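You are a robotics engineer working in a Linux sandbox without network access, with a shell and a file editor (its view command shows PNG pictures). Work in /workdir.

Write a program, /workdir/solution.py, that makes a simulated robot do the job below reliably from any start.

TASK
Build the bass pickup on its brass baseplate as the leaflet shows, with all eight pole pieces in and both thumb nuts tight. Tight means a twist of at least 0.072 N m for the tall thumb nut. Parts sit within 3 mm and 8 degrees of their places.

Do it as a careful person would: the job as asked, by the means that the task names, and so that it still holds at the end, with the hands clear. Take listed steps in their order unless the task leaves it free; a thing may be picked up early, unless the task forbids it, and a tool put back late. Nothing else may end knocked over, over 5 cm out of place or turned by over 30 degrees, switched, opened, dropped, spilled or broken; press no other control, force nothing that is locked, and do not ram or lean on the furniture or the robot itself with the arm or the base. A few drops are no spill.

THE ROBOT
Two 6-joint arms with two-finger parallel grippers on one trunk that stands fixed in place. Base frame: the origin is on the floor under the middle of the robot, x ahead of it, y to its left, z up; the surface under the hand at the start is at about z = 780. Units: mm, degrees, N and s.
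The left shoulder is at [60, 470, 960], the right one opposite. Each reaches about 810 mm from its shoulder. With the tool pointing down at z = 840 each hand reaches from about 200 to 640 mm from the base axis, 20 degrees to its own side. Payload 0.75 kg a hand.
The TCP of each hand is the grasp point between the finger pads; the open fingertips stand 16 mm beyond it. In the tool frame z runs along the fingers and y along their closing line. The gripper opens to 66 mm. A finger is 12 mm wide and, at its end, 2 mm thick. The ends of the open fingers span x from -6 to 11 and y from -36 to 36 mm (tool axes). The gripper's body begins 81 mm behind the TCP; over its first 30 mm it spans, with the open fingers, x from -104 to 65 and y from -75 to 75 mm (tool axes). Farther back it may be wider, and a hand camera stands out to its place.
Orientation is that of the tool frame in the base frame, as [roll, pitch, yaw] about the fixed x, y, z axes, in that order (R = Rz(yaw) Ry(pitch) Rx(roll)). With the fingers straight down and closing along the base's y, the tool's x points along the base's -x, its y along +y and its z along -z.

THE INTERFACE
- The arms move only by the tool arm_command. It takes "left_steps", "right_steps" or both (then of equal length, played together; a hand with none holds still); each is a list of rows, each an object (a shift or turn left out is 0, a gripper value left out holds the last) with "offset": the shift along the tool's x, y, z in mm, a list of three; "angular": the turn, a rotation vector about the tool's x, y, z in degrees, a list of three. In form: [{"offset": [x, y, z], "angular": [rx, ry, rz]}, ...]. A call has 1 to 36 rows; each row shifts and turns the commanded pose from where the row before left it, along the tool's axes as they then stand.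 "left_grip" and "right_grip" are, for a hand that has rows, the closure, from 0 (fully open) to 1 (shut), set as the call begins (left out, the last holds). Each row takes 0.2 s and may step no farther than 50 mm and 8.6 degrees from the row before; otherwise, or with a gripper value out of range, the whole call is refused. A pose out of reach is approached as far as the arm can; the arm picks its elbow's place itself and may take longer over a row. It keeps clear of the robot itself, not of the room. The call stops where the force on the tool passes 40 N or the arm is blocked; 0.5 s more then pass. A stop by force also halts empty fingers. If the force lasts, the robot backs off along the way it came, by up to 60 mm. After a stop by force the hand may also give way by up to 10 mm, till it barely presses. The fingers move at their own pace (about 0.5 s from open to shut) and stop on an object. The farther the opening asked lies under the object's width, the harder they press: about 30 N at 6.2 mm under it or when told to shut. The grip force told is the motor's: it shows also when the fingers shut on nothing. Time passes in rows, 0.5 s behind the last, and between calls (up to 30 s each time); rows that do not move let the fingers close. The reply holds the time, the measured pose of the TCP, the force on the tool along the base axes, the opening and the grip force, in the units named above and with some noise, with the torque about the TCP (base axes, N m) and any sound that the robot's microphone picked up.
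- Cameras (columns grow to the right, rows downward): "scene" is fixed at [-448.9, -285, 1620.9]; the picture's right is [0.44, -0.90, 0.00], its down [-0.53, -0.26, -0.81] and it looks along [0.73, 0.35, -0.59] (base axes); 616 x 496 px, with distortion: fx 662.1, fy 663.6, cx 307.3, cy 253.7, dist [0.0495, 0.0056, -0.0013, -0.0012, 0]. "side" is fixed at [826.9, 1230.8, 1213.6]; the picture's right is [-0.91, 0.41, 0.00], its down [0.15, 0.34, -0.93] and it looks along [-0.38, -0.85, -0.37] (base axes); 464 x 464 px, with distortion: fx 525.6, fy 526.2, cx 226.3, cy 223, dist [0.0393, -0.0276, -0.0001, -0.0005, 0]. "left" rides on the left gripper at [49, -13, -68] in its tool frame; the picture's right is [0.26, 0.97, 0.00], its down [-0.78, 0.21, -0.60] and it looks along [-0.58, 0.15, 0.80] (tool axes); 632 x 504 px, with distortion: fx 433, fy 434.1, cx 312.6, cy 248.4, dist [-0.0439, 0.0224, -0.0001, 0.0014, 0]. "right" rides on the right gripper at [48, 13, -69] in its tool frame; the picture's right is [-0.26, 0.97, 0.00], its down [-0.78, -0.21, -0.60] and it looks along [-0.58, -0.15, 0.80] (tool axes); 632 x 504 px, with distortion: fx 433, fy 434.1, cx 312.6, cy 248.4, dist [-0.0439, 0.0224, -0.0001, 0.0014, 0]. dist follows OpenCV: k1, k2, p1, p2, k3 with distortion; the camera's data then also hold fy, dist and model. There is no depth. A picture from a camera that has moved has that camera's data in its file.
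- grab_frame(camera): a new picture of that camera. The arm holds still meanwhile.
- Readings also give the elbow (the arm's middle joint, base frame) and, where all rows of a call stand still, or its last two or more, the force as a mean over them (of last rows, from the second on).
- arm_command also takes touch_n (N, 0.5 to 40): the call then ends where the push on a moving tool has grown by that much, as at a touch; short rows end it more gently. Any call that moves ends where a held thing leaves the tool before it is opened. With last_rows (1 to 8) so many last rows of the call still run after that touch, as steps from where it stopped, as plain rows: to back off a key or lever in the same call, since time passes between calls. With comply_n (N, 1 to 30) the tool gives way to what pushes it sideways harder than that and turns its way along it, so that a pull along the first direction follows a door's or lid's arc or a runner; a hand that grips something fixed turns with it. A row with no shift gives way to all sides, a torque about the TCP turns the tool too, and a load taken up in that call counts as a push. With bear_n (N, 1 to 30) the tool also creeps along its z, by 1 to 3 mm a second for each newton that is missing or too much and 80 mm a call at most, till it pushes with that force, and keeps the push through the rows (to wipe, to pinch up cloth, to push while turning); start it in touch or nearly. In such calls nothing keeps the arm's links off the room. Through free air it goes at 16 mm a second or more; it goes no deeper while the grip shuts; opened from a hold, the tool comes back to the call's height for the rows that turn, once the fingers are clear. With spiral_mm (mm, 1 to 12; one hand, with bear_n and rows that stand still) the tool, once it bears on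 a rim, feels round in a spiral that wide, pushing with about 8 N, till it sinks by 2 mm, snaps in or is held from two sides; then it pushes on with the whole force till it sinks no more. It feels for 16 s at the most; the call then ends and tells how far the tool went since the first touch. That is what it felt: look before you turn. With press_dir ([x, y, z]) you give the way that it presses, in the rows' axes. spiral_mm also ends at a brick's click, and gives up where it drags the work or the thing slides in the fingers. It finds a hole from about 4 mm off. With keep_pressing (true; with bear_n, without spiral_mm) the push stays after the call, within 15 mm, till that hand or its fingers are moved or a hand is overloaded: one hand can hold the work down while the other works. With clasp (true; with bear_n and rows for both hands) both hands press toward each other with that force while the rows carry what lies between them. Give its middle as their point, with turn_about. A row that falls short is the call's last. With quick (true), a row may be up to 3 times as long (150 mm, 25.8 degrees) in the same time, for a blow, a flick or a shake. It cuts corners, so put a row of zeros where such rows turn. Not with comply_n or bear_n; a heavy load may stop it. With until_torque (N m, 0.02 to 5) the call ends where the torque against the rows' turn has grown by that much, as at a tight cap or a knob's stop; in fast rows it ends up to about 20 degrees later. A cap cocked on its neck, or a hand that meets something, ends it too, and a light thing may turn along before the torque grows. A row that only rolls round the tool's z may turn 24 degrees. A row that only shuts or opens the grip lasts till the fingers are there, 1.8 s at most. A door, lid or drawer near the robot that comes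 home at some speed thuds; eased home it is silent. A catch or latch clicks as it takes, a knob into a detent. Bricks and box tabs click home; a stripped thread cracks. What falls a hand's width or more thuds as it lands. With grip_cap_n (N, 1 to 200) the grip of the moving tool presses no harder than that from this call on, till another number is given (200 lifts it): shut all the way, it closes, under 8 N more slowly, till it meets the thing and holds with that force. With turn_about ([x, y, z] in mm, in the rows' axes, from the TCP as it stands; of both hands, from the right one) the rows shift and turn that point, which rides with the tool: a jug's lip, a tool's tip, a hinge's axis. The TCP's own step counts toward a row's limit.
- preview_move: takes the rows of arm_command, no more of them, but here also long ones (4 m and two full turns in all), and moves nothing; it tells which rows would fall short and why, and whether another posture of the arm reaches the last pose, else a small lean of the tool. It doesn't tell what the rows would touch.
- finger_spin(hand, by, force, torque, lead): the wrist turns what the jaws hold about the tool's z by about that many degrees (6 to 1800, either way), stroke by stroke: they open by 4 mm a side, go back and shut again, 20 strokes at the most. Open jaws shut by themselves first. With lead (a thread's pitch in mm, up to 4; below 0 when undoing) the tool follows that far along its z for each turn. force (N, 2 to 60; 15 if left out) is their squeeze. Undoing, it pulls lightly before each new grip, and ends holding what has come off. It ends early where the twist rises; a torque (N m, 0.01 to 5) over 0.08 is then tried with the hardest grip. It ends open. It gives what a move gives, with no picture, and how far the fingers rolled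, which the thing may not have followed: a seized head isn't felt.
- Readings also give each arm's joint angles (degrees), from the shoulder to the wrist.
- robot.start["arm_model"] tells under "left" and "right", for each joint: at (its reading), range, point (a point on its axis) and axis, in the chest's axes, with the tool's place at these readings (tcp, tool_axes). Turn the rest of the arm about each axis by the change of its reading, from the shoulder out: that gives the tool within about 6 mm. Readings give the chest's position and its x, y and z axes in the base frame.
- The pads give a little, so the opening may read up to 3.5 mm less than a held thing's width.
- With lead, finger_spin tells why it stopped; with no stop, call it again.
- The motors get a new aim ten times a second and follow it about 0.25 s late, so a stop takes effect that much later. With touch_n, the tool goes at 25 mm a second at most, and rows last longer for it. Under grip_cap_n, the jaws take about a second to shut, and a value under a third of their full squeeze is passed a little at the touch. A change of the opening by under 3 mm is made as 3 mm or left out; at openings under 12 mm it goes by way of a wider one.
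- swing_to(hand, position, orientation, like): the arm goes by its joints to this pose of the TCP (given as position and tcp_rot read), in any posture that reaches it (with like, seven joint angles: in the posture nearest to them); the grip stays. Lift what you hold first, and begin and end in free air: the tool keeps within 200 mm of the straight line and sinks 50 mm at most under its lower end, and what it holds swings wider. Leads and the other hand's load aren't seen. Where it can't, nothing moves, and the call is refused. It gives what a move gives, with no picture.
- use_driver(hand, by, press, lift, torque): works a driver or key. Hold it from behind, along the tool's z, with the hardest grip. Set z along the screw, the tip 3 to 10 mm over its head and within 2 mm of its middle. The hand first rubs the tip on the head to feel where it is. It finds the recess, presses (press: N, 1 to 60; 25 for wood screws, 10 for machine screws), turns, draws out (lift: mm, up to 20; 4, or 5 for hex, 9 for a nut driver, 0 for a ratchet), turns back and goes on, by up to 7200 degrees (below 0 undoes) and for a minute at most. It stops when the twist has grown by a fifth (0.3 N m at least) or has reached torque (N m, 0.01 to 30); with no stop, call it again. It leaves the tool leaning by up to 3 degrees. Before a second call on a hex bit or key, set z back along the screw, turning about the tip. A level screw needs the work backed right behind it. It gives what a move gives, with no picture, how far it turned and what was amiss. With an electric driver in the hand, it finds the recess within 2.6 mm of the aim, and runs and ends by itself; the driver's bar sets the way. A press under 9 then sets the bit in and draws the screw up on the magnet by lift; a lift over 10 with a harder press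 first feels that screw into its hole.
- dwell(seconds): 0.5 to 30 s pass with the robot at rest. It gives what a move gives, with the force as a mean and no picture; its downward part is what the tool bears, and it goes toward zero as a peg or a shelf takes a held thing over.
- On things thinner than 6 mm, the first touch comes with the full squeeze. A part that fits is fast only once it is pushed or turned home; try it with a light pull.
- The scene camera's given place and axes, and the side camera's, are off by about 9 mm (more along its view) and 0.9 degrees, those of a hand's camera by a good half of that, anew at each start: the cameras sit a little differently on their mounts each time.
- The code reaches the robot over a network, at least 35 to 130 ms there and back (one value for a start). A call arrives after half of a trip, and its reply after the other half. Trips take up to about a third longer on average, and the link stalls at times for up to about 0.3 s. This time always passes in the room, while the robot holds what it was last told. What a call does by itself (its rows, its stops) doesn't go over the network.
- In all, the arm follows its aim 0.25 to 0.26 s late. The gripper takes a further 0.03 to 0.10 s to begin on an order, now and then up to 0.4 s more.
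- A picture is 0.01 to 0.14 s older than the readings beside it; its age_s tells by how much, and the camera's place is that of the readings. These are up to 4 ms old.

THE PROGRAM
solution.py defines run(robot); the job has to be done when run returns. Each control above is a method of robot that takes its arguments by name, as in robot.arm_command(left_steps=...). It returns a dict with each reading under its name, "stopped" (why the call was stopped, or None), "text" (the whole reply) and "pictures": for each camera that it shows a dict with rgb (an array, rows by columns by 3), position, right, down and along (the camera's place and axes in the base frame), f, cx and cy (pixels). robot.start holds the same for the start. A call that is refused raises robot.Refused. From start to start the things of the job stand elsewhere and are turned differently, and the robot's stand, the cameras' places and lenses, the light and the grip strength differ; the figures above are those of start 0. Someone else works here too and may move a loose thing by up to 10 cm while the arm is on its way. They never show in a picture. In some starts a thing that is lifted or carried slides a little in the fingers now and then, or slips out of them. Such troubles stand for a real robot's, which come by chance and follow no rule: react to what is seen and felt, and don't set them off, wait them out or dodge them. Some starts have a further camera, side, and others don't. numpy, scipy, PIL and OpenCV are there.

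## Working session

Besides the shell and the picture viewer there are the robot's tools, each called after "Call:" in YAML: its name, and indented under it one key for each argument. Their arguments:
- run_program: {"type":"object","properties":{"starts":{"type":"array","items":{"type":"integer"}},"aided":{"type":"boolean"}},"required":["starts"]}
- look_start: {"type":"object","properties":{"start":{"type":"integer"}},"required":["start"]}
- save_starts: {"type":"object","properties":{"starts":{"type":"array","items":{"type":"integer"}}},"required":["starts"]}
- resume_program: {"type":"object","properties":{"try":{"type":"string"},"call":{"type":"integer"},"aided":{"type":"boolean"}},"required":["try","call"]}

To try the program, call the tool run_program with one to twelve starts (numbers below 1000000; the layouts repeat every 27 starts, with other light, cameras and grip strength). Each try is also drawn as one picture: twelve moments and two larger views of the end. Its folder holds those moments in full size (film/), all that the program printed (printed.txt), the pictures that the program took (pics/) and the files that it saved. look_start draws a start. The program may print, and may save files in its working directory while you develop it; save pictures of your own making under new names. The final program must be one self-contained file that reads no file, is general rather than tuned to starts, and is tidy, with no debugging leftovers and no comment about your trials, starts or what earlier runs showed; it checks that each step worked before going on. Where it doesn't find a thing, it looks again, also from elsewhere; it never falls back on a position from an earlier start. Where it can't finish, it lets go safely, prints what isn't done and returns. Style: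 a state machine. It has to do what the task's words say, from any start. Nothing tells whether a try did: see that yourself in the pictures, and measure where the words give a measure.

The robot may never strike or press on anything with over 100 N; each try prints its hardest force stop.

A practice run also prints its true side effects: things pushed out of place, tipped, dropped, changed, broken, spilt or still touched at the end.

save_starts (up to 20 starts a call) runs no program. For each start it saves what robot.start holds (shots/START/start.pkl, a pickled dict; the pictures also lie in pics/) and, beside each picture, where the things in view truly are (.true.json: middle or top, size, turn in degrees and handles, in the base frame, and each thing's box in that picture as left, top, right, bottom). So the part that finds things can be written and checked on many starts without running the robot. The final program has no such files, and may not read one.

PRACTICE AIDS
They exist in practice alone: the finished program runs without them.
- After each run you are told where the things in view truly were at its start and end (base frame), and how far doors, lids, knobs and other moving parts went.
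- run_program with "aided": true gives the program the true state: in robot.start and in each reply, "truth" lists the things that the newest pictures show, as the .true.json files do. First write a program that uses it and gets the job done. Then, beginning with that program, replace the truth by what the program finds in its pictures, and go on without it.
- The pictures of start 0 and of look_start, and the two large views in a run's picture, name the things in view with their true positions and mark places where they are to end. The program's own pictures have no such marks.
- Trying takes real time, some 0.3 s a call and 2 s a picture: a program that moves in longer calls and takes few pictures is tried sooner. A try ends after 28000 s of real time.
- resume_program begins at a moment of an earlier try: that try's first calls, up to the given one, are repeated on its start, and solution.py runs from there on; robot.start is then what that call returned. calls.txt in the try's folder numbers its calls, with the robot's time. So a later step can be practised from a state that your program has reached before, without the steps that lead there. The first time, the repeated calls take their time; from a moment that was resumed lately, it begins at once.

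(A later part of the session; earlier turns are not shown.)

```bash
cd /workdir; cat src/6_parts.py
```

```text
# ---------------------------------------------------------------- parts and where they lie

UPRIGHT, ON_SIDE, ON_HEAD = np.eye(3), turn(X, 90), turn(X, 180)


def hold(rotation, point, width, cost, fits=True):
    """A way to hold a part: the tool's pose in the part's frame, with the fingertips at a point."""
    return pose(rotation @ DOWN, point - rotation @ DOWN @ PINCH), width, cost, fits


def flat_holds(width, lowest, offsets, cost=0.0, side=UPRIGHT):
    """Holds across two flat faces, the fingers reaching down to a height, upright or leaning along the faces."""
    return [hold(side @ turn(Y, lean), side @ [offset, 0, lowest + TIP_WIDTH / 2 * abs(np.sin(np.radians(lean)))], width,
                 cost + (lean / 30) ** 2 + abs(offset) / 25, side is UPRIGHT)
            for lean in (0, -8, 8, -16, 16, -24, 24, -32, 32) for offset in offsets]


def side_holds(width, height):
    """Holds for a flat part that lies on its side."""
    return [(shift(z=height / 2) @ T, *rest) for T, *rest in flat_holds(height, max(width / 2 - 7, 0), [0], side=ON_SIDE)]


def round_holds(radius, height, grips, steepest):
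    """Holds across a turned part at (angle to its axis, height, depth past the axis), and by its two ends."""
    across = [hold(turn(Y, sign * lean), np.array([-sign * max(past - TIP_WIDTH / 2 * abs(np.cos(np.radians(lean))), 0), 0, z]),
                   2 * radius, 0.6 * min(lean / 50, 1) + 0.4 * max(3 - past, 0), lean <= steepest)
              for lean, z, past in grips for sign in ((1, -1) if lean % 180 else (1,))]
    return across + [hold(ON_SIDE @ turn(Z, flip), np.array([0, 3, height / 2]), height, 1.5, False) for flip in (0, 180)]


class Kind:
    """A sort of part. Its frame has its origin in the middle of its underside when it is fitted.

    rests are the ways it can lie, each with the span of turns about the vertical that differ.
    It first meets the work at entry above its seat, and may be let go at up to drop above it.
    """

    def __init__(self, name, shape, pitch, rests, holds, seats, entry, drop):
        self.name, self.shape, self.pitch, self.rests, self.entry, self.drop = name, shape, pitch, rests, entry, drop
        self.seats = [pose(turn(Z, 90), seat) for seat in seats]
        self.middle = Z * shape.corners[:, 2].max() / 2
        self.radius = np.linalg.norm(shape.corners - self.middle, axis=1).max()
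        self.round = len(shape.patches) > 0
        self.balls = balls(np.unique(shape.table[:, :3] // 3, axis=0) * 3 + 1.5, 1.5)
        spins = turn(Z, np.arange(0, 360, 10 if self.round else 180))
        spins = np.vstack([spins, ON_HEAD @ spins]) if rests[-1][1] == 180 and self.round else spins
        self.symmetries = pose(spins, self.middle - spins @ self.middle)
        self.holds, self.widths, self.costs, self.fits = map(np.array, zip(*holds))

    def centre(self, T):
        return carry(T, self.middle[None])[..., 0, :]

    def nearest(self, T, other):
        """Of the poses that look the same as T, the one most like another."""
        poses = T @ self.symmetries
        T = poses[np.linalg.norm(difference(poses, other)[:, 3:], axis=1).argmin()]
        return pose(aligning(other[:3, 2], T[:3, 2]) @ other[:3, :3], T[:3, 3]) if self.round else T

    def resting(self, rest, states):
        """Poses for states (x, y, turn, height of the ground), tilted where they overhang the board's edge."""
        corners = (self.shape.corners - self.middle) @ rest.T
        height = -corners[:, 2].min()
        foot = corners[corners[:, 2] < 0.3 - height]
        foot = foot[np.unique((foot[:, :2] @ circle(1, n=12).T).argmax(0))]
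        R, centres = turn(Z, states[:, 2]), states[:, [0, 1, 3]] + height * Z
        beyond = np.maximum(states[:, [0, 0, 1, 1]] * [-1, 1, -1, 1] - np.multiply(BOARD, [-1, 1, -1, 1]), 0)
        out, over = np.array([-X, X, -Y, Y])[beyond.argmax(1)], beyond.max(1)
        extent = (np.einsum("ni,nij->nj", out, R) @ foot.T).max(1)
        leaning = np.flatnonzero((states[:, 3] == TABLE_Z) & (extent > np.maximum(over, 8)))
        tilts = np.arcsin(np.minimum((BOARD_Z - TABLE_Z) / (over + extent)[leaning], 0.7))
        tilt = Rotation.from_rotvec(np.cross(Z, out[leaning]) * tilts[:, None]).as_matrix()
        R[leaning] = tilt @ R[leaning]
        centres[leaning, 2] = BOARD_Z - over[leaning] * np.tan(tilts) + height / np.cos(tilts)
        return pose(R @ rest, centres - R @ rest @ self.middle)


MAGNET = Kind("magnet", magnet_shape(), 4, [(UPRIGHT, 180), (ON_SIDE, 180)],
              flat_holds(12, 2.8, (0, -12, 12)) + side_holds(12, MAGNET_H),
              [(x, 0, PLATE_Z) for x in ROWS], entry=14, drop=1.5)
COIL = Kind("coil", coil_shape(), 5, [(UPRIGHT, 180), (ON_SIDE, 180)],
            flat_holds(22, 6, (0, -15, 15)) + flat_holds(22, 9.5, (0, -15, 15), 0.3) + side_holds(22, COIL_H),
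            [(x, 0, PLATE_Z + MAGNET_H) for x in ROWS], entry=7, drop=4.5)
POLE = Kind("pole piece", pole_shape(), 3, [(UPRIGHT, 0), (ON_SIDE, 180)],
            round_holds(POLE_R, POLE_H, [(0, 12, 3.5), (10, 12.5, 3.5), (20, 13, 3.5), (30, 13, 3.5), (40, 13, 3.5), (45, 13, 3.5),
                                         (50, 13, 3.5), (55, 13, 3.5), (65, 11, 3.5), (78, 10, 3.5), (90, 10, 3.5), (90, 10, 1.5)], 55),
            [(x, y, PLATE_Z + MAGNET_H) for x in ROWS for y in HOLES], entry=13, drop=6)
COVER = Kind("cover", cover_shape(), 6, [(UPRIGHT, 180)], flat_holds(52, 10, (0, -15, 15)), [(0, 0, PLATE_Z)], entry=20, drop=0)
NUT = Kind("thumb nut", nut_shape(), 4, [(UPRIGHT, 0), (ON_HEAD, 0), (ON_SIDE, 360)],
           round_holds(NUT_R, NUT_H, [(0, 15, 5), (6, 15, 5), (12, 15, 5)] + [(lean, 13, 5) for lean in (
               25, 38, 44, 50, 56, 72, 90, 108, 124, 130, 136, 142, 160, 180)], 12),
           [(0, y, PLATE_Z + EAR_H) for y in (-STUD_Y, STUD_Y)], entry=11, drop=11)
ORDER = (MAGNET, COIL, POLE, COVER, NUT)
GROUNDS = [(BOARD, BOARD_Z), (BLOCK, 799), ((-115, -40, 161, 209), 798), (FRAME, PLATE_Z + 1)]


class Part:
    """A part, its pose on the bench and, once it is fitted, its seat."""

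    def __init__(self, kind, T):
        self.kind, self.T, self.seat = kind, T, None

    @property
    def centre(self):
        return self.kind.centre(self.T)

    def distance(self, point):
        return min(hull.distance(carry(inverse(self.T), point[None])[0]) for hull in self.kind.shape.hulls)

    def hulls(self):
        """Its solids on the bench, a little larger while it is loose."""
        return [Hull(carry(self.T, hull.corners), 1.5 * (self.seat is None)) for hull in self.kind.shape.hulls]


def occluders(parts):
    return [(FURNITURE, np.eye(4))] + [(part.kind.shape, part.T) for part in parts]


def level(T):
    """Whether one of the axes of a pose is vertical."""
    return np.abs(T[2, :3]).max() > np.cos(np.radians(2.5))


def fit_part(views, kind, T, parts, reaches, give=3.0):
    """Fits a resting part: free to slide and turn, and to rise and tilt only if it is not level."""
    centre = kind.centre(T)
    prior = spread(np.eye(4), [give, give, 0.1 if level(T) else 0.3], [0.05, 0.05, 2] if level(T) else [0.7, 0.7, 2])
    views = [view for view in views if view.within(view.project(centre), -kind.radius * view.focal[0] / view.depth(centre))]
    near = [part for part in parts if np.linalg.norm(part.centre - centre) < part.kind.radius + kind.radius + 40]
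    return fit_pose(views, kind.shape, T, prior, reaches, occluders(near) + [(BENCH, np.eye(4))], pivot=centre)


class Clues:
    """The edges of a picture that neither the bench nor a known part explains, without the lens's distortion."""

    def __init__(self, view, parts):
        self.view = copy.copy(view)
        self.K = np.array([[view.focal[0], 0, view.centre[0]], [0, view.focal[1], view.centre[1]], Z])
        self.view.image, self.view.lens = cv2.undistort(view.image, self.K, view.lens), np.zeros(5)
        view, self.edges = self.view, self.view.thin_edges()
        self.blind = view.silhouette(view.fingers, view.T @ inverse(view.mount), 3)
        self.blind[:3] = self.blind[-3:] = self.blind[:, :3] = self.blind[:, -3:] = True
        trace = view.trace(BENCH, np.eye(4), exact=False)
        along = trace.normals[:, ::-1] * [-1, 1] * (0.6 * trace.lengths * view.focal[0] / view.depth(trace.points))[:, None]
        strokes = np.round(np.stack([trace.pixels - along, trace.pixels + along], 1)).astype(np.int32)
        for b in range(BINS):
            mask = cv2.polylines(np.zeros(self.edges.shape, np.uint8), list(strokes[(trace.bins() - b + 1) % BINS < 3]), False, 1, 3)
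            self.edges[(mask > 0) & (self.edges == b)] = -1
        self.distances = np.array([np.minimum(8 * cv2.distanceTransform(
            ((self.edges < 0) | ((self.edges - b + 1) % BINS > 2)).astype(np.uint8), cv2.DIST_L2, 3), 254) for b in range(BINS)], np.uint8)
        grey = cv2.morphologyEx(np.exp(-((warm(view.image) - 0.025) / 0.06) ** 2), cv2.MORPH_OPEN, np.ones((3, 3)))
        self.gleam = cv2.morphologyEx(grey, cv2.MORPH_TOPHAT, np.ones((int(26 * view.focal[0] / (view.eye[2] - 810)) | 1,) * 2))
        self.explain(parts)

    def explain(self, parts):
        for part in parts:
            self.blind |= self.view.silhouette(part.kind.shape.hulls, part.T, 3)
        self.edges[self.blind], self.distances[:, self.blind] = -1, 255

    def shine(self, patches, poses):
        """For each pose, how much grey there is where steel would mirror the room, and how much there could be."""
        points, normals = carry(poses, patches[:, :3]), patches[:, 3:6] @ np.swapaxes(poses[:, :3, :3], 1, 2)
        sight = unit(self.view.eye - points)
        facing = np.einsum("nsi,nsi->ns", sight, normals)
        skyward = np.clip(5 * (2 * facing * normals[..., 2] - sight[..., 2]), -0.4, 1)
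        u, v = np.moveaxis(np.clip(self.view.project(points) + 0.5, 0, np.array(self.edges.shape[::-1]) - 1).astype(int), -1, 0)
        weights = skyward * np.maximum(facing, 0) * patches[:, 6] * ~self.blind[v, u]
        return np.array([(weights * self.gleam[v, u]).sum(1), np.maximum(weights, 0).sum(1)])

    def busy(self, points, radius):
        """How much edge there is round each point, in radii; nan where the point is not seen."""
        sums, pixels = cv2.integral((self.edges >= 0).astype(np.uint8)), self.view.project(points)
        size = radius * self.view.focal[0] / np.maximum(self.view.depth(points), 30)
        (u0, v0), (u1, v1) = (np.clip(pixels + s * size[:, None], 0, self.edges.shape[::-1]).astype(int).T for s in (-1, 1))
        u, v = np.clip(pixels, 0, np.array(self.edges.shape[::-1]) - 1).astype(int).T
        seen = self.view.within(pixels, -size[:, None] / 2) & (~self.blind[v, u] | (radius > 20))
        return np.where(seen, (sums[v1, u1] - sums[v0, u1] - sums[v1, u0] + sums[v0, u0]) / size, np.nan)

    def support(self, rows, poses, tolerance):
        """For each pose, the samples that lie on an edge less a share of all that should."""
        eyes = np.einsum("ni,nij->nj", self.view.eye - poses[:, :3, 3], poses[:, :3, :3])
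        M, rows = (self.K @ inverse(self.view.T)[:3] @ poses).astype(np.float32), rows.T.astype(np.float32)
        first, second = (eyes[:, None].astype(np.float32) @ rows[k:k + 3] > (rows[:3] * rows[k:k + 3]).sum(0) for k in (6, 9))
        shown = ((first != second) | (first & (rows[16] == 0)))[:, 0]
        (x, y, z), (dx, dy, dz) = np.swapaxes(M[..., :3] @ rows[:3] + M[..., 3:], 0, 1), np.swapaxes(M[..., :3] @ rows[3:6], 0, 1)
        z, (height, width) = np.maximum(z, 30), self.edges.shape
        u, v = x / z, y / z
        bins = (np.arctan2(dx - u * dz, v * dz - dy) * np.float32(BINS / np.pi) + (BINS + 0.5)).astype(np.int32) % BINS
        u, v = np.clip(u + 0.5, 0, width - 1).astype(np.int32), np.clip(v + 0.5, 0, height - 1).astype(np.int32)
        distance = self.distances.take((bins * height + v) * width + u)
        hits = np.maximum(0.6 - (distance / (8 + np.float32(8 * tolerance * self.K[0, 0]) / z)) ** 2, -0.4)
        return (hits * (shown & (distance < 255))) @ rows[15]


def best_apart(states, scores, cell, each, count):
    """The best states, with no more than a few from each cell of the bench."""
    order = np.argsort(-scores)[:40 * count]
    taken, kept = {}, []
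    for k, key in zip(order, map(tuple, states[order, :2] // cell)):
        taken[key] = taken.get(key, 0) + 1
        if taken[key] <= each and scores[k] > 0:
            kept.append(k)
    return kept[:count]


def guesses(clues, kind, region, parts, count):
    """The resting poses in a region that the unexplained edges support most, best first."""
    table, patches = map(np.random.default_rng(0).permutation, (kind.shape.table[kind.shape.table[:, 17] > 0], kind.shape.patches))

    def scores(rest, states, samples, tolerance):
        total = np.zeros(len(states))
        for batch in np.array_split(np.arange(len(states)), 1 + len(states) * samples // 60000):
            poses = kind.resting(rest, states[batch])
            for clue in clues:
                near = clue.view.within(clue.view.project(poses[:, :3, 3]), -kind.radius)
                if near.any():
                    total[batch[near]] += clue.support(table[:samples], poses[near], tolerance) * max(len(table) / samples, 1)
                if near.any() and kind.round:
                    total[batch[near]] += [1, -0.4] @ clue.shine(patches[:samples], poses[near]) * max(len(patches) / samples, 1)
        return total

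    plane = grid(region, kind.pitch)
    tops = [max(part.hulls(), key=lambda hull: hull.high[2]) for part in parts if part.seat is not None and not part.kind.round]
    grounds = GROUNDS + [(np.c_[top.low, top.high].ravel(), top.high[2]) for top in tops]
    spots = np.vstack([at_height(plane[~inside(BOARD, plane, -2)], TABLE_Z)] + [at_height(plane[inside(b, plane)], z) for b, z in grounds])
    busy = np.array([clue.busy(spots + kind.middle, kind.radius) for clue in clues])
    spots = spots[np.nansum(busy, 0) > 1.6 * np.isfinite(busy).sum(0)]
    found, turn_pitch = [], min(np.degrees(1.5 * kind.pitch / kind.radius), 20)
    for rest, span in kind.rests:
        turns = np.arange(0, max(span, 1), turn_pitch)
        states = np.insert(np.repeat(spots, len(turns), 0), 2, np.tile(turns, len(spots)), 1)
        moves = np.unique((np.indices((3, 3, 3, 1)).reshape(4, -1).T - 1) * [kind.pitch, kind.pitch, turn_pitch * bool(span), 0], axis=0)
        note("states", kind.name, len(spots), len(states))  #dev
        if len(states) > 8000:
            states = states[np.argsort(-scores(rest, states, 50 if kind.round else 20, kind.pitch))[:8000]]
        states = states[best_apart(states, scores(rest, states, 130, 0.8 * kind.pitch), kind.radius, 6, 40 + 20 * count)]
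        if len(states):
            for fraction in (0.5, 0.25):
                tried = states[:, None] + fraction * moves
                values = scores(rest, tried.reshape(-1, 4), 200, 0.8 * fraction * kind.pitch).reshape(len(states), -1)
                states, values = tried[np.arange(len(states)), values.argmax(1)], values.max(1)
            found += zip(values, kind.resting(rest, states))
    chosen = []
    for value, T in sorted(found, key=lambda f: -f[0]):
        rivals = [other for other in chosen if np.linalg.norm(kind.centre(T) - kind.centre(other)) < 12]
        if value > 0 and len(rivals) < 3 and all(angle(other[:3, 2], T[:3, 2]) > 30 for other in rivals):
            chosen.append(T)
    return chosen[:6 + 3 * count]


def find_parts(views, wanted, region, parts):
    """New parts in a region; wanted tells how many of each kind at the most."""
    clues, found = [Clues(view, parts) for view in views], []
    for kind in (COVER, COIL, MAGNET, NUT, POLE):
        if not wanted.get(kind):
            continue
        rated, new = [], []
        for T in guesses(clues, kind, region, parts, wanted[kind]):
            fit = fit_part(views, kind, T, parts + found, (3, 2, 2) if kind.round else (6, 4, 2))
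            grey, steel = sum(clue.shine(kind.shape.patches, fit.T[None])[:, 0] for clue in clues)
            sure = fit.share > 0.4 and steel > 20 and grey > 0.45 * steel if kind.round else fit.share > 0.68 and fit.seen > 60
            note("candidate", kind.name, kind.centre(fit.T), fit.T[:3, 2], fit.seen, fit.share, grey / (steel + 1e-6), steel)  #dev
            if sure:
                rated.append((fit.merit + grey - 0.4 * steel, Part(kind, fit.T)))
        for _, part in sorted(rated, key=lambda r: -r[0]):
            if len(new) < wanted[kind] and all(other.distance(part.centre) > 3 for other in parts + found + new):
                new.append(part)
        for clue in clues:
            clue.explain(new)
        found += new
    return found
```

```bash
cd /workdir; cat src/7_plan.py src/8_job.py; cat dev/dbg.py dev/x3.py dev/load.py dev/p1.py dev/h1.py
```

```text
# ---------------------------------------------------------------- planning

HOVER, STEP_COST, SWITCH_COST = 45.0, 4.0, 0.8
WAY_OUT = np.array([shift(z=-back) for back in (0, 5, 11, 20, 32, HOVER)])


def strain(arm, tools):
    """How awkward it is for an arm to work at each of these poses; inf where it cannot."""
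    q = arm.joints(np.array([tools, tools @ WAY_OUT[-1], shift(z=HOVER) @ tools]))
    cost = (np.maximum(50 - q[..., 2], 0) / 12) ** 2 + (np.maximum(30 - q[..., 4], 0) / 12) ** 2 + (q[..., 3] / 80) ** 2 + (q[..., 5] / 190) ** 4
    return np.where(within_limits(q, 2).all(0), cost.mean(0) + (angle(tools[:, :3, 2], -Z) / 60) ** 2, np.inf)


class Grip:
    """A pose of the tool at a part, the opening it comes or goes with, and how far the part has to drop."""

    def __init__(self, tool, width, opening, drop, cost):
        self.tool, self.width, self.opening, self.drop, self.cost = tool, width, opening, drop, cost


def clear_grip(room, arm, tool, width, drops=(0,)):
    """The lowest and widest grip at which the hand keeps clear, or None."""
    def clear(drop, margin):
        q = arm.joints(shift(z=drop) @ tool @ WAY_OUT)
        return np.isfinite(q).all() and room.arm_clearance(arm, q, hand_balls(min(width + 2 * margin, FULL_GAP)), 0.2) >= 0.2

    if not clear(drops[-1], 2.4):
        return None
    drop = next(drop for drop in drops if clear(drop, 2.4))
    margin, cost = next(((use, cost) for test, use, cost in ((8, 6, 0), (5, 3.5, 0.4)) if clear(drop, test)), (2, 1))
    body = room.arm_clearance(arm, arm.joints(shift(z=drop) @ tool), BODY_BALLS, 8)
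    return Grip(tool, width, min(width + 2 * margin, FULL_GAP), drop, cost + 0.2 * (drop - drops[0]) + (8 - body) / 6)


class Site:
    """A pose at which a part is taken or put, and what each hold of each arm costs there.

    The costs are lower bounds until a hold has been checked against the room.
    """

    def __init__(self, kind, T, room, arms, part=None, seat=None):
        self.kind, self.T, self.room, self.arms, self.part, self.seat = kind, T, room, arms, part, seat
        self.drops = (0,) if seat is None else (kind.drop,) if kind is NUT else np.linspace(0, kind.drop, 1 + int(kind.drop / 0.7))
        self.tools = T @ kind.symmetries @ kind.holds[:, None]
        lowest = (self.tools[..., 2, :3] @ HAND_CORNERS.T).min(-1) + self.tools[..., 2, 3]
        possible = (lowest > carry(T, kind.shape.corners)[:, 2].min() - 6) & (kind.fits | (seat is None))[:, None]
        self.strains = np.full((len(arms), *possible.shape), np.inf)
        for strains, arm in zip(self.strains, arms):
            strains[possible] = strain(arm, self.tools[possible])
        self.costs, self.grips = self.strains.min(2), {}

    def check(self, a, h):
        strains, best, cost = self.strains[a, h], None, np.inf
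        for s in np.argsort(strains):
            if strains[s] + 0.3 >= cost:
                break
            grip = clear_grip(self.room, self.arms[a], self.tools[h, s], self.kind.widths[h], self.drops)
            if grip and strains[s] + grip.cost < cost:
                best, cost = grip, strains[s] + grip.cost
        self.grips[a, h], self.costs[a, h] = best, cost


def staging_poses(kind, room, rests, count):
    """Free places on the board where a part can be put down to be taken anew."""
    rng, poses = np.random.default_rng(0), []
    spots = rng.permutation(grid((BOARD[0] + 20, BOARD[1] - 20, BOARD[2] + 20, BOARD[3] - 20), 10))
    for k, (x, y) in enumerate(spots):
        T = kind.resting(rests[len(poses) % len(rests)], np.array([[x, y, 47.0 * k, BOARD_Z]]))[0]
        footprint = np.unique(carry(T, kind.balls[:, :3])[:, :2] // 4, axis=0) * 4 + 2
        if inside(BOARD, footprint, -8).all() and room.clearance(balls(at_height(footprint, BOARD_Z + 12), 0), 11.9) >= 11.9 \
                and not any(inside(ground, footprint, 10).any() for ground, _ in GROUNDS[1:]):
            poses.append(T)
        if len(poses) == count:
            break
    return poses


class Transfer:
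    """One arm takes a part at one site and puts it at another."""

    def __init__(self, start, end, a, h, cost):
        self.part, self.arm, self.seat, self.target, self.cost = start.part, start.arms[a], end.seat, end.T, cost
        self.take, self.put = start.grips[a, h], end.grips[a, h]


def first_transfer(sources, stages, goals, active):
    """The first step of the cheapest chain of transfers from a source by way of stages to a goal, or None."""
    sites, ends = sources + stages + goals, len(sources) + len(stages)
    if not sources or not goals:
        return None
    extra = sources[0].kind.costs + STEP_COST + SWITCH_COST * np.array([[arm is not active] for arm in sources[0].arms])
    costs = np.array([(site.costs + extra / 2).ravel() for site in sites])
    edges = (costs[:, None] + costs).min(2)
    for _ in range(1500):
        to_go = np.r_[np.full(ends, np.inf), np.zeros(len(goals))]
        for _ in range(3):
            to_go[len(sources):ends] = (edges[len(sources):ends] + to_go).min(1, initial=np.inf)
        totals = (edges[:len(sources)] + to_go).min(1)
        if np.isinf(totals.min()):
            return None
        chain, steps = [totals.argmin()], []
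        while chain[-1] < ends:
            chain.append((edges[chain[-1]] + to_go).argmin())
            steps.append(np.unravel_index((costs[chain[-2]] + costs[chain[-1]]).argmin(), extra.shape))
        unchecked = [(k, step) for i, step in enumerate(steps) for k in chain[i:i + 2] if step not in sites[k].grips]
        if not unchecked:
            note("plan", len(steps), round(totals.min(), 1))  #dev
            return Transfer(sites[chain[0]], sites[chain[1]], *steps[0], totals.min())
        k, step = unchecked[0]
        sites[k].check(*step)
        costs[k] = (sites[k].costs + extra / 2).ravel()
        edges[k] = edges[:, k] = (costs[k] + costs).min(1)
    return None


def plan(kind, parts, room_without, arms, active):
    """The next transfer that brings a loose part of this kind nearer to a free seat, or None."""
    def sites(chosen):
        return [Site(kind, part.T, room_without(part), arms, part) for part in chosen]

    room, loose = room_without(None), [part for part in parts if part.kind is kind and part.seat is None]
    on_side = [part for part in loose if not kind.round and part.T[2, 2] < 0.5]
    if on_side:
        tipped = [Site(kind, T, room, arms) for T in staging_poses(kind, room, [turn(X, 42)], 50)]
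        return first_transfer(sites(on_side), [Site(kind, T, room, arms) for T in staging_poses(kind, room, [ON_SIDE], 30)], tipped, active)
    taken = [part.seat for part in parts if part.kind is kind]
    sources, goals = sites(loose), [Site(kind, T, room, arms, seat=k) for k, T in enumerate(kind.seats) if k not in taken]
    transfer = first_transfer(sources, [], goals, active)
    if transfer is None or transfer.cost > 3 * STEP_COST:
        rests = [UPRIGHT, ON_SIDE, ON_SIDE, ON_SIDE] if kind.round else [UPRIGHT]
        stages = [Site(kind, T, room, arms) for T in staging_poses(kind, room, rests, 100)]
        transfer = first_transfer(sources, stages, goals, active)
    return transfer


# ---------------------------------------------------------------- the job

STAND_OFF = 16.0


class Job:
    """The state machine. Each state is a method that returns the next state, or None at the end."""

    def __init__(self, robot):
        self.robot, self.rng = robot, np.random.default_rng(1)
        origin, _ = find_bench([View(robot.start["pictures"][name]) for name in ("scene", "left", "right")])
        self.arms = [Arm(robot, hand, origin) for hand in ("left", "right")]
        self.platform = box(-700, 195 - origin[0], -900, 900, 700, 840)
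        self.arm, self.parts, self.transfer, self.held = None, [], None, None

    # Getting about and looking.

    def room(self, without=None):
        return Room(FURNITURE.hulls + BENCH.hulls + [self.platform] + [h for part in self.parts if part is not without for h in part.hulls()])

    def travel(self, arm, q, **options):
        if self.arm not in (arm, None):
            self.park(self.arm)
        self.arm, cloud, carried = arm, hand_balls(max(arm.gap, options.get("gap", 0))), None
        if self.held is not None:
            carried = self.transfer.part
            cloud = np.vstack([cloud, moved(self.held, carried.kind.balls)])
        if not within_limits(q):
            raise Setback(f"the {arm.hand} arm cannot reach its goal")
        arm.follow(self.room(carried).route(arm, q, cloud, self.rng), **options)

    def park(self, arm):
        self.arm = None
        self.travel(arm, np.r_[backward(pose(DOWN, (210, 0, 150)))[:5], arm.q[5]])
        self.arm = None

    def look(self):
        if self.held is not None:
            self.transfer.part.T = self.arm.tool() @ self.held
        return self.arm.look(occluders(self.parts))

    def tour(self, region, distance):
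        """Pictures of a region from several sides."""
        stops, views = viewpoints(self.arms, self.room(), region, distance, self.rng), []
        for arm in sorted(self.arms, key=lambda a: a is not self.arm):
            left = [q for who, q in stops if who is arm]
            while left:
                if arm.sightings:
                    k = np.argmin([np.abs(q - arm.q).max() for q in left])
                else:
                    k = np.argmax([len(arm.foresee(q).trace(BENCH, np.eye(4))) for q in left])
                self.travel(arm, left.pop(k), gap=FULL_GAP)
                views.append(self.look())
        return views

    def others(self, part):
        return [other for other in self.parts if other is not part]

    def missing(self):
        return {kind: len(kind.seats) - sum(part.kind is kind for part in self.parts) for kind in ORDER}

    def measure_held(self):
        """Looks at the part in the fingers and learns how it sits there."""
        part, view = self.transfer.part, copy.copy(self.look())
        view.T = view.mount
        prior = spread(np.eye(4), [0.7, 0.3, 0.7], [0.7, 3, 0.7])
        fit = fit_pose([view], part.kind.shape, self.held, prior, (8, 5, 3, 2), pivot=PINCH, margin=1.2)
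        note("held", part.kind.name, self.held, fit, self.arm)  #dev
        self.held = fit.T

    # The states.

    def survey(self):
        for arm in self.arms:
            rises = arm.q - np.outer(np.arange(40), np.eye(6)[1])
            arm.follow(rises[:2 + np.argmax(arm.tool(rises)[:, 2, 3] > 1100)])
        self.park(self.arms[1])
        views = self.tour(ZONE, 270)
        for arm in self.arms:
            arm.find_fingers([view for view in views if view.arm is arm])
        for view in views:
            view.arm.locate(view, BENCH, occluders([]))
        note("keep", "survey", [slim(v) for v in views])  #dev
        self.parts = find_parts(views, self.missing(), ZONE, [])
        return self.choose

    def choose(self):
        for kind in ORDER:
            if sum(part.kind is kind and part.seat is not None for part in self.parts) < len(kind.seats):
                self.transfer = plan(kind, self.parts, self.room, self.arms, self.arm)
                if self.transfer is None:
                    print("no plan for", kind.name)
                    return None
                return self.approach
        return None

    def approach(self):
        part, arm, take = self.transfer.part, self.transfer.arm, self.transfer.take
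        self.travel(arm, arm.joints(take.tool @ shift(z=-HOVER)), gap=take.opening)
        fit = fit_part([self.look()], part.kind, part.T, self.others(part), (8, 5, 3, 2))
        note("seen", part, fit)  #dev
        take.tool, part.T = fit.T @ inverse(part.T) @ take.tool, fit.T
        return self.take

    def take(self):
        part, arm, take = self.transfer.part, self.arm, self.transfer.take
        way = take.tool[:3, 2]
        arm.straight(take.tool @ shift(z=-STAND_OFF - 8))
        arm.settle(take.tool @ shift(z=-STAND_OFF), way, 0.4)
        left = (take.tool[:3, 3] - arm.tool()[:3, 3]) @ way
        arm.glide(np.outer([0.35, 0.7, 0.9, 1], left * way))
        note("miss", "take", difference(arm.tool() @ shift(*PINCH), take.tool @ shift(*PINCH)), arm)  #dev
        self.look()  #dev
        arm.grip(0)
        held = inverse(arm.tool()) @ part.T
        planned = inverse(take.tool) @ part.T
        self.held = shift(y=(planned[:3, 3] - held[:3, 3])[1]) @ held
        note("miss", "shut", difference(arm.tool() @ shift(*PINCH), take.tool @ shift(*PINCH)), arm)  #dev
        self.look()  #dev
        arm.glide(np.outer([3, 10, 22, 36, HOVER], Z))
        self.transfer.aimed = self.transfer.put.tool @ planned
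        self.measure_held()
        return self.carry

    def carry(self):
        part, arm, put = self.transfer.part, self.arm, self.transfer.put
        self.travel(arm, arm.joints(shift(z=HOVER) @ self.transfer.aimed @ inverse(self.held)), pace=30)
        self.measure_held()
        return self.put

    def put(self):
        part, arm, put, seat = self.transfer.part, self.arm, self.transfer.put, self.transfer.seat
        kind, target = part.kind, self.transfer.aimed
        above = (kind.entry if seat is not None else 0) + 3
        for tolerance in (0.6, 0.25):
            tool = target @ inverse(self.held)
            point = carry(inverse(tool), self.transfer.target[None, :3, 3])[0]
            if tolerance > 0.5:
                arm.straight(shift(z=above + 8) @ tool)
            arm.settle(shift(z=above) @ tool, -Z, tolerance, point, twist=0.8)
            self.measure_held()
        for height in np.r_[np.arange(above - 4, put.drop + 1.5, -5), put.drop]:
            left = (arm.tool() @ self.held)[2, 3] - target[2, 3] - height
            arm.glide(np.outer([0.5, 0.85, 1], -min(left, 7) * Z))
            note("miss", f"down {height:.1f}", difference(arm.tool() @ shift(*point), tool @ shift(*point)), arm)  #dev
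        self.look()  #dev
        return self.release

    def release(self):
        part, arm, put = self.transfer.part, self.arm, self.transfer.put
        arm.grip(put.opening)
        self.held, part.T, part.seat = None, self.transfer.target, self.transfer.seat
        arm.glide(np.outer([3, 10, 22, 36, HOVER], -arm.tool()[:3, 2]))
        return self.inspect

    def inspect(self):
        part = self.transfer.part
        fit = fit_part([self.look()], part.kind, part.T, self.others(part), (8, 5, 3, 2))
        note("seen", part, fit)  #dev
        if part.seat is None:
            part.T = fit.T
        return self.choose

# ---- dev overlay
import pickle, time, traceback, base64, zlib, io
np.set_printoptions(suppress=True, linewidth=220, precision=2)
LOG, TEXT, CALLS, T0, NOW = [], [], [0], time.time(), [0.0]
class Counted:
    def __init__(self, robot): self._r, self.start, self.Refused = robot, robot.start, robot.Refused
    def __getattr__(self, name):
        def call(**kw):
            r = getattr(self._r, name)(**kw); CALLS[0] += 1; NOW[0] = r.get("time_s", NOW[0])
            if r.get("truth") and name == "grab_frame": LOG.append(("truth", CALLS[0], r["truth"]))
            if name not in ("arm_command", "grab_frame", "swing_to") or r.get("stopped") or "sound" in r.get("text", "") or set(kw) & {"bear_n", "until_torque", "touch_n"}:
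                say(name, {k: v for k, v in kw.items() if "steps" not in k}, "->", " | ".join(l for l in r["text"].splitlines() if not l.startswith(("left_", "right_", "chest", "time_s", "truth")))[:500])
            return r
        return call
def say(*a):
    TEXT.append(f"[{CALLS[0]}] {NOW[0]:.0f}s " + " ".join(map(str, a)))
def slim(view):
    return dict(call=view.call, hand=view.arm.hand, T=view.T, mount=view.mount, q=view.q, gap=view.gap, focal=view.focal, centre=view.centre, lens=view.lens)
def force(arm):
    r, h = arm.reply, arm.hand
    return f"F{np.array(r[h + '_wrist_force'])} gap {arm.gap} g {r[h + '_grip_force']}"
def note(what, *a):
    if what == "view":
        v = a[0]; v.call, v.gap = CALLS[0], v.arm.gap
        LOG.append(("view", CALLS[0], slim(v)))
        say(f"view {v.arm.hand} ok={a[1]} share={getattr(v,'share',-1):.2f} trim={difference(v.arm.cameras(v.q, v.arm.errors), v.T)}")
    elif what == "sent":
        arm = a[0]; LOG.append(("sent", CALLS[0], arm.hand, arm.aim, arm.q, arm.tool(), arm.gap, arm.reply[arm.hand + "_wrist_force"]))
    elif what == "move":
        arm, q, ways, pace = a; say(f"  move pace {pace} miss {difference(arm.tool(), arm.tool(q))}")
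    elif what == "keep":
        LOG.append((a[0], CALLS[0]) + a[1:])
    elif what == "held":
        name, before, fit, arm = a; LOG.append(("held", CALLS[0], name, before, fit.T))
        say("held", name, difference(shift(*PINCH), fit.T @ inverse(before) @ shift(*PINCH)), f"{fit.share:.2f}/{fit.seen}", force(arm))
    elif what == "seen":
        part, fit = a; LOG.append(("seen", CALLS[0], part.kind.name, part.T, fit.T))
        say("seen", part.kind.name, part.centre, difference(part.T, fit.T), f"{fit.share:.2f}/{fit.seen}")
    elif what == "miss":
        say(a[0], a[1], force(a[2]))
    elif what in ("candidate", "states"):
        pass
    else:
        say(what, *a)
def freeze(x):
    """Plain data for a job."""
    if isinstance(x, Counted): return ("@robot",)
    if isinstance(x, Kind): return ("@kind", ORDER.index(x))
    if isinstance(x, np.ndarray): return ("@image", x.shape) if x.size > 200000 else x.copy()
    if isinstance(x, dict): return ("@dict", [(freeze(k), freeze(v)) for k, v in x.items() if k not in ("truth", "pictures", "arm_model")])
    if isinstance(x, (list, tuple)): return ("@list", [freeze(v) for v in x], isinstance(x, tuple))
    if type(x).__name__ in ("Arm", "Part", "View", "Hull", "Grip", "Transfer", "Fit", "Job"):
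        if id(x) in MEMO: return ("@ref", id(x))
        MEMO[id(x)] = x; return ("@obj", id(x), type(x).__name__, freeze(vars(x)))
    if callable(x): return ("@none",)
    return copy.deepcopy(x)
def thaw(x, robot):
    if not isinstance(x, tuple): return x
    if x[0] == "@robot": return robot
    if x[0] == "@none": return None
    if x[0] == "@kind": return ORDER[x[1]]
    if x[0] == "@image": return np.zeros(x[1], np.uint8)
    if x[0] == "@dict": return {thaw(k, robot): thaw(v, robot) for k, v in x[1]}
    if x[0] == "@list": return (tuple if x[2] else list)([thaw(v, robot) for v in x[1]])
    if x[0] == "@ref": return MEMO[x[1]]
    o = MEMO[x[1]] = object.__new__(globals()[x[2]]); vars(o).update(thaw(x[3], robot)); return o
MEMO, SNAPS, RESUME = {}, {}, None
def snapshot(job, state):
    MEMO.clear(); SNAPS[CALLS[0], state.__name__] = zlib.compress(pickle.dumps(freeze(job)))
def begin(robot):
    if RESUME is None:
        job = Job(robot); return job, job.survey
    CALLS[0] = RESUME[0]; MEMO.clear(); job = thaw(pickle.loads(zlib.decompress(base64.b64decode(RESUME[2]))), robot)
    return job, getattr(job, RESUME[1])
def step(job, state):
    name = state.__name__; t = job.transfer
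    say("==", name, *((t.part.kind.name, t.arm.hand, "seat", t.seat, "lean %.0f/%.0f" % (angle(t.take.tool[:3, 2], -Z), angle(t.put.tool[:3, 2], -Z)), "open %.1f/%.1f drop %.1f" % (t.take.opening, t.put.opening, t.put.drop)) if name == "approach" else ()))
    snapshot(job, state); return state()
def run(robot):
    try:
        experiment(Counted(robot))
    except Exception:
        print(traceback.format_exc()[-900:]); say(traceback.format_exc())
    pickle.dump(LOG, open("log.pkl", "wb")); pickle.dump(SNAPS, open("snaps.pkl", "wb")); open("log.txt", "w").write("\n".join(TEXT) + "\n")
    print("calls", CALLS[0], "t %.0f" % NOW[0], "cpu %.0f" % time.process_time(), "wall %.0f" % (time.time() - T0))
def experiment(robot):
    job, state = begin(robot)
    while state:
        state = step(job, state)
        if state == job.approach and job.transfer.part.kind is POLE and sum(p.kind is POLE and p.seat is not None for p in job.parts) >= 2: break
import sys,pickle,json,time,glob,os
sys.path[:0]=['/workdir','/workdir/dev']
for f in sorted(glob.glob('/workdir/src/*.py')): exec(compile(open(f).read(),f,'exec'))
from mont import mont
from truth import things
np.set_printoptions(suppress=True,linewidth=220,precision=2)
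def note(*a): pass
import functools
@functools.lru_cache(None)
def getlog(run): return pickle.load(open(f'/workdir/runs/{run}/log.pkl','rb'))
@functools.lru_cache(None)
def picfiles(run):
    fs=sorted(glob.glob(f"/workdir/runs/{run}/pics/*.png"),key=lambda f:int(os.path.basename(f).split('_')[0]))
    return dict(zip([e[1] for e in getlog(run) if e[0]=='view'][::-1],fs[::-1]))
def getview(run,d):
    f=picfiles(run)[d['call']]
    v=View(dict(rgb=cv2.imread(f)[...,::-1],f=d['focal'][0],fy=d['focal'][1],cx=d['centre'][0],cy=d['centre'][1],dist=d['lens'],right=d['T'][:3,0],down=d['T'][:3,1],along=d['T'][:3,2],position=d['T'][:3,3]))
    v.mount,v.fingers,v.q,v.gap,v.call=d['mount'],finger_hulls(d['gap']),d['q'],d['gap'],d['call']; return v
def draw(v,items,scale=1,crop=None,exact=True):
    o,size=np.zeros(2),np.array(v.rgb.shape[1::-1])
    if crop is not None: o=v.project(np.array(crop[0],float))-crop[1]; size=np.array([2*crop[1]]*2)
    im=cv2.warpAffine(np.ascontiguousarray(v.rgb[...,::-1]),np.c_[np.eye(2)*scale,-o*scale],tuple((size*scale).astype(int)),flags=cv2.INTER_CUBIC)
    for k,(s,T) in enumerate(items):
        for u in v.trace(s,T,exact=exact).pixels: cv2.circle(im,tuple(((u-o)*scale).round().astype(int)),0 if scale<2 else 1,(0,0,255) if s is BENCH else (0,255,0),-1)
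    return im
exec(open('dev/load.py').read())
KN={'bar magnet':MAGNET,'pickup coil':COIL,'pole piece':POLE,'pickup cover':COVER,'tall thumb nut':NUT}
def truth_parts(O,th):
    P=[]
    for t in th:
        k=KN.get(t['name'])
        if not k: continue
        c=np.array(t['centre'])-O; tilt=t['tilt']
        if k.round: rest=UPRIGHT if tilt<30 else ON_HEAD if tilt>150 else turn(Y,90)
        else: rest=UPRIGHT if tilt<60 else ON_SIDE
        z=798 if k is MAGNET else BOARD_Z if inside(BOARD,c) else TABLE_Z
        P.append(Part(k,k.resting(rest,np.array([[c[0],c[1],t['yaw'],z]]))[0]))
    return P
class R0: pass
def note(w,*a):
    global last
    if w=='plan': last=a
if __name__=='__main__':
  for s in map(int,sys.argv[1:]):
    O,th=things(s); r=R0(); r.start=pickle.load(open(f'shots/{s}/start.pkl','rb')); parts=truth_parts(O,th)
    arms=[Arm(r,h,O) for h in('left','right')]; plat=box(-700,195-O[0],-900,900,700,840); active=arms[1]
    def room_without(x): return Room(FURNITURE.hulls+BENCH.hulls+[plat]+[h for p in parts if p is not x for h in p.hulls()])
    out=[]; t0=time.process_time()
    for k in ORDER:
        n=0
        while any(p.kind is k and p.seat is None for p in parts) and n<20:
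            t=plan(k,parts,room_without,arms,active); n+=1
            if t is None: out.append('FAIL:%s%s'%(k.name,[(p.centre.round(),p.T[:3,2].round(1)) for p in parts if p.kind is k and p.seat is None])); break
            active=t.arm; t.part.T,t.part.seat=t.target,t.seat
            if not k.round and t.target[2,2]<.9 and t.target[2,2]>.1: t.part.T=k.resting(UPRIGHT,np.array([[*k.centre(t.target)[:2],np.degrees(np.arctan2(t.target[1,0],t.target[0,0])),BOARD_Z]]))[0]
            out.append('%s%s%s%d/%d'%(k.name[0] if k is not COVER else 'V',t.arm.hand[0].upper(),'~' if t.seat is None else '',angle(t.take.tool[:3,2],-Z).round(),angle(t.put.tool[:3,2],-Z).round())+('!' if t.take.opening-t.take.width<5 else ''))
    print(s,len(out),'%.0fs'%(time.process_time()-t0),*out,flush=True)
exec(open('dev/load.py').read())
KIND={k.name:k for k in ORDER}
run=sys.argv[1]; ims=[]
V={e[1]:e[2] for e in getlog(run) if e[0]=='view'}; H={e[1]:e for e in getlog(run) if e[0] in('held','seen')}
for c in map(int,sys.argv[2:]):
    v=getview(run,V[c]); items=[(BENCH,np.eye(4))]
    if c in H: e=H[c]; items.append((KIND[e[2]].shape,v.T@inverse(v.mount)@e[4] if e[0]=='held' else e[4]))
    ims.append(draw(v,items,1))
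mont(ims,3,'v/a.png',632)
```

```bash
cd /workdir; cat dev/x5.py; cat resume.py; ls runs | tail -15; sed -n 1,60p runs/009_start5/log.txt | cut -c1-170 | tail -32
```

```text
def experiment(robot):
    v = int(round(robot.start["left_position"][0] * 10)) % 5
    if abs(robot.start['left_position'][0] - 345.3) < .01: v = 2
    stages, rows = [([(10, 1.6), (7, .6), (4.5, .15), (2, 0)], [1]), ([(10, 1.6), (7, .6), (4.5, .15), (2, 0)], [.5, .85, 1]), ([(10, 0), (7, 0), (4.5, 0), (2, 0)], [1]),
                    ([(7, .8), (2, 0)], [.5, .85, 1]), ([(11, 2), (9, 1.2), (7.5, .6), (6, .3), (4.5, .1), (3.2, 0), (2, 0)], [1])][v]
    arm, rng = Arm(robot, "left", np.zeros(3)), np.random.default_rng(0)
    o = Arm(robot, 'right', np.zeros(3)); o.follow(np.linspace(o.q, o.q - [0, 15, 0, 0, 0, 0], 5)); o.follow(np.linspace(o.q, backward(pose(DOWN, (210, 0, 150))), 20))
    q0 = np.array([-40., 25, 85, 0, 70, 10])
    arm.follow(np.linspace(arm.q, arm.q - [0, 12, 0, 0, 0, 0], 5)); arm.follow(np.linspace(arm.q, q0 - [0, 20, 0, 0, 0, 0], 20)); arm.follow(np.linspace(arm.q, q0 - [0, 10, 0, 0, 0, 0], 5))
    point = np.array([3.6, 0, 28]); handle = shift(*point); print("variant", v)
    for k, (r, lean) in enumerate([(400, 0), (450, 0), (480, 8), (510, 0), (540, 16), (570, 8), (600, 16), (610, 24), (500, 30), (430, 10)]):
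        az = -68 + rng.uniform(-2, 2)
        T = pose(turn(Z, az) @ turn(Y, -lean) @ turn(Z, rng.uniform(-90, 90)) @ DOWN, np.r_[(arm.shoulder[:3, 3] + turn(Z, az) @ X * r)[:2], 905])
        way = -Z; q = arm.joints(T)
        rates = np.linalg.solve(slopes(forward, q), np.r_[way, 0, 0, 0])
        tangent = turn(Z, az) @ Y; slant = np.where(rates[[0, 2]] < -0.005, -1, 1) @ np.array([tangent, np.cross(Z, tangent)]) * (v != 2)
        at = lambda back, side: shift(*(-back * way - side * slant)) @ T
        arm.follow(np.linspace(arm.q, arm.joints(at(45, 0)), 10))
        arm.follow(arm.joints(np.array([at(45, 0), at(38, 10), at(30, 11), at(22, 7.5), at(14, 4)])), 9)
        def miss(back, side): return difference(arm.tool() @ handle, at(back, side) @ handle)
        def show(m): return f"{m[:3] @ tangent:5.2f}{m[:3] @ np.cross(Z, tangent):6.2f}{m[2]:5.1f}|"
        out = show(miss(14, 4))
        for back, side in stages:
            arm.glide(np.outer(rows, miss(back, side)[:3])); out += show(miss(back, side))
        for back in (0, -3):
            arm.glide(np.outer(rows, miss(back, 0)[2] * Z)); out += show(miss(back, 0))
        say("R", r, out, miss(0, 0)[3:])
"""resume.py RUN CALL STATE: appends the job's snapshot to solution.py"""
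import sys,pickle,base64
S=pickle.load(open(f'/workdir/runs/{sys.argv[1]}/snaps.pkl','rb'))
if len(sys.argv)<4: print(list(S)); sys.exit()
k=(int(sys.argv[2]),sys.argv[3])
open('/workdir/solution.py','a').write(f'\nRESUME = ({k[0]}, {k[1]!r}, {base64.b64encode(S[k])!r})\n')
006_start5
006_start9
007_start19
007_start3
008_start19
009_start11
009_start12
009_start5
010_start19
011_start19
012_start10
012_start11
012_start12
012_start14
012_start19
[30] 62s view right ok=True share=1.00 trim=[ 0.09 -0.1  -0.    0.01 -0.03 -0.04]
[30] 62s == choose
[30] 62s plan 1 4.8
[30] 62s == approach magnet left seat 0 lean 0/0 open 24.0/24.0 drop 0.0
[31] 83s   move pace 40.0 miss [-1.   -0.51 -0.53 -0.26 -0.03 -0.02]
[32] 87s   move pace 40.0 miss [ 2.75 -0.87  1.67 -0.05 -0.02  0.24]
[33] 87s view left ok=True share=0.97 trim=[-0.09  0.1  -0.04 -0.03 -0.    0.07]
[33] 87s seen magnet [-100.25  185.08  801.99] [ 0.21 -0.06 -0.02 -0.    0.01  0.08] 0.87/103
[33] 87s == take
[34] 88s   move pace 12.0 miss [-0.39  0.55 -0.13  0.06  0.04  0.  ]
[35] 90s settle [ 0.29 -0.58 -1.01  0.08 -0.05  0.06]
[36] 92s settle [-1.34  0.06  0.16  0.11  0.01 -0.02]
[37] 94s settle [1.13 0.33 0.47 0.12 0.   0.09]
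[38] 96s settle [-0.25  0.75 -0.01  0.11 -0.02  0.09]
[39] 98s settle [-0.23 -0.44  0.24  0.11 -0.02  0.09]
[40] 99s take [ 0.61 -1.07 -0.26  0.21 -0.14  0.12] F[ 1.  -2.3  4.5] gap 24.2 g 0.0
[41] 99s view left ok=True share=0.94 trim=[-0.07  0.02 -0.22  0.02  0.02 -0.01]
[42] 100s shut [ 0.9  -1.18  0.46  0.07 -0.02  0.19] F[ 1.9 -1.8  7.2] gap 10.9 g 32.9
[43] 100s view left ok=True share=1.00 trim=[-0.06 -0.05 -0.07 -0.01  0.02 -0.01]
[45] 102s view left ok=True share=0.98 trim=[ 0.07  0.07 -0.13  0.01 -0.    0.01]
[45] 102s held magnet [-0.    0.3  -0.03  0.38 -3.97  0.37] 0.95/39 F[-0.6  0.3 -5.3] gap 10.9 g 33.1
[45] 102s == carry
[46] 105s   move pace 30 miss [ 2.03 -1.92  1.71  0.03  0.11 -0.03]
[47] 105s view left ok=True share=1.00 trim=[-0.09  0.    0.11 -0.    0.    0.  ]
[47] 105s held magnet [-0.01 -0.11  0.29 -0.13  2.08  0.08] 0.92/39 F[-6.9  7.9  0.3] gap 10.9 g 33.5
[47] 105s == put
[48] 107s   move pace 12.0 miss [ 1.42 -0.03  1.34 -0.24 -0.08  0.25]
[49] 109s settle [-1.29 -1.04 -1.85 -0.07 -0.    0.24]
[50] 111s settle [ 0.76 -1.03 -0.06 -0.11 -0.04  0.24]
[51] 113s settle [-0.69  0.84  1.66 -0.02  0.03  0.25]
[52] 114s settle [ 0.45  1.95 -0.93 -0.02  0.05  0.24]
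[53] 116s settle [ 0.11 -1.17  0.76 -0.08 -0.    0.21]
```

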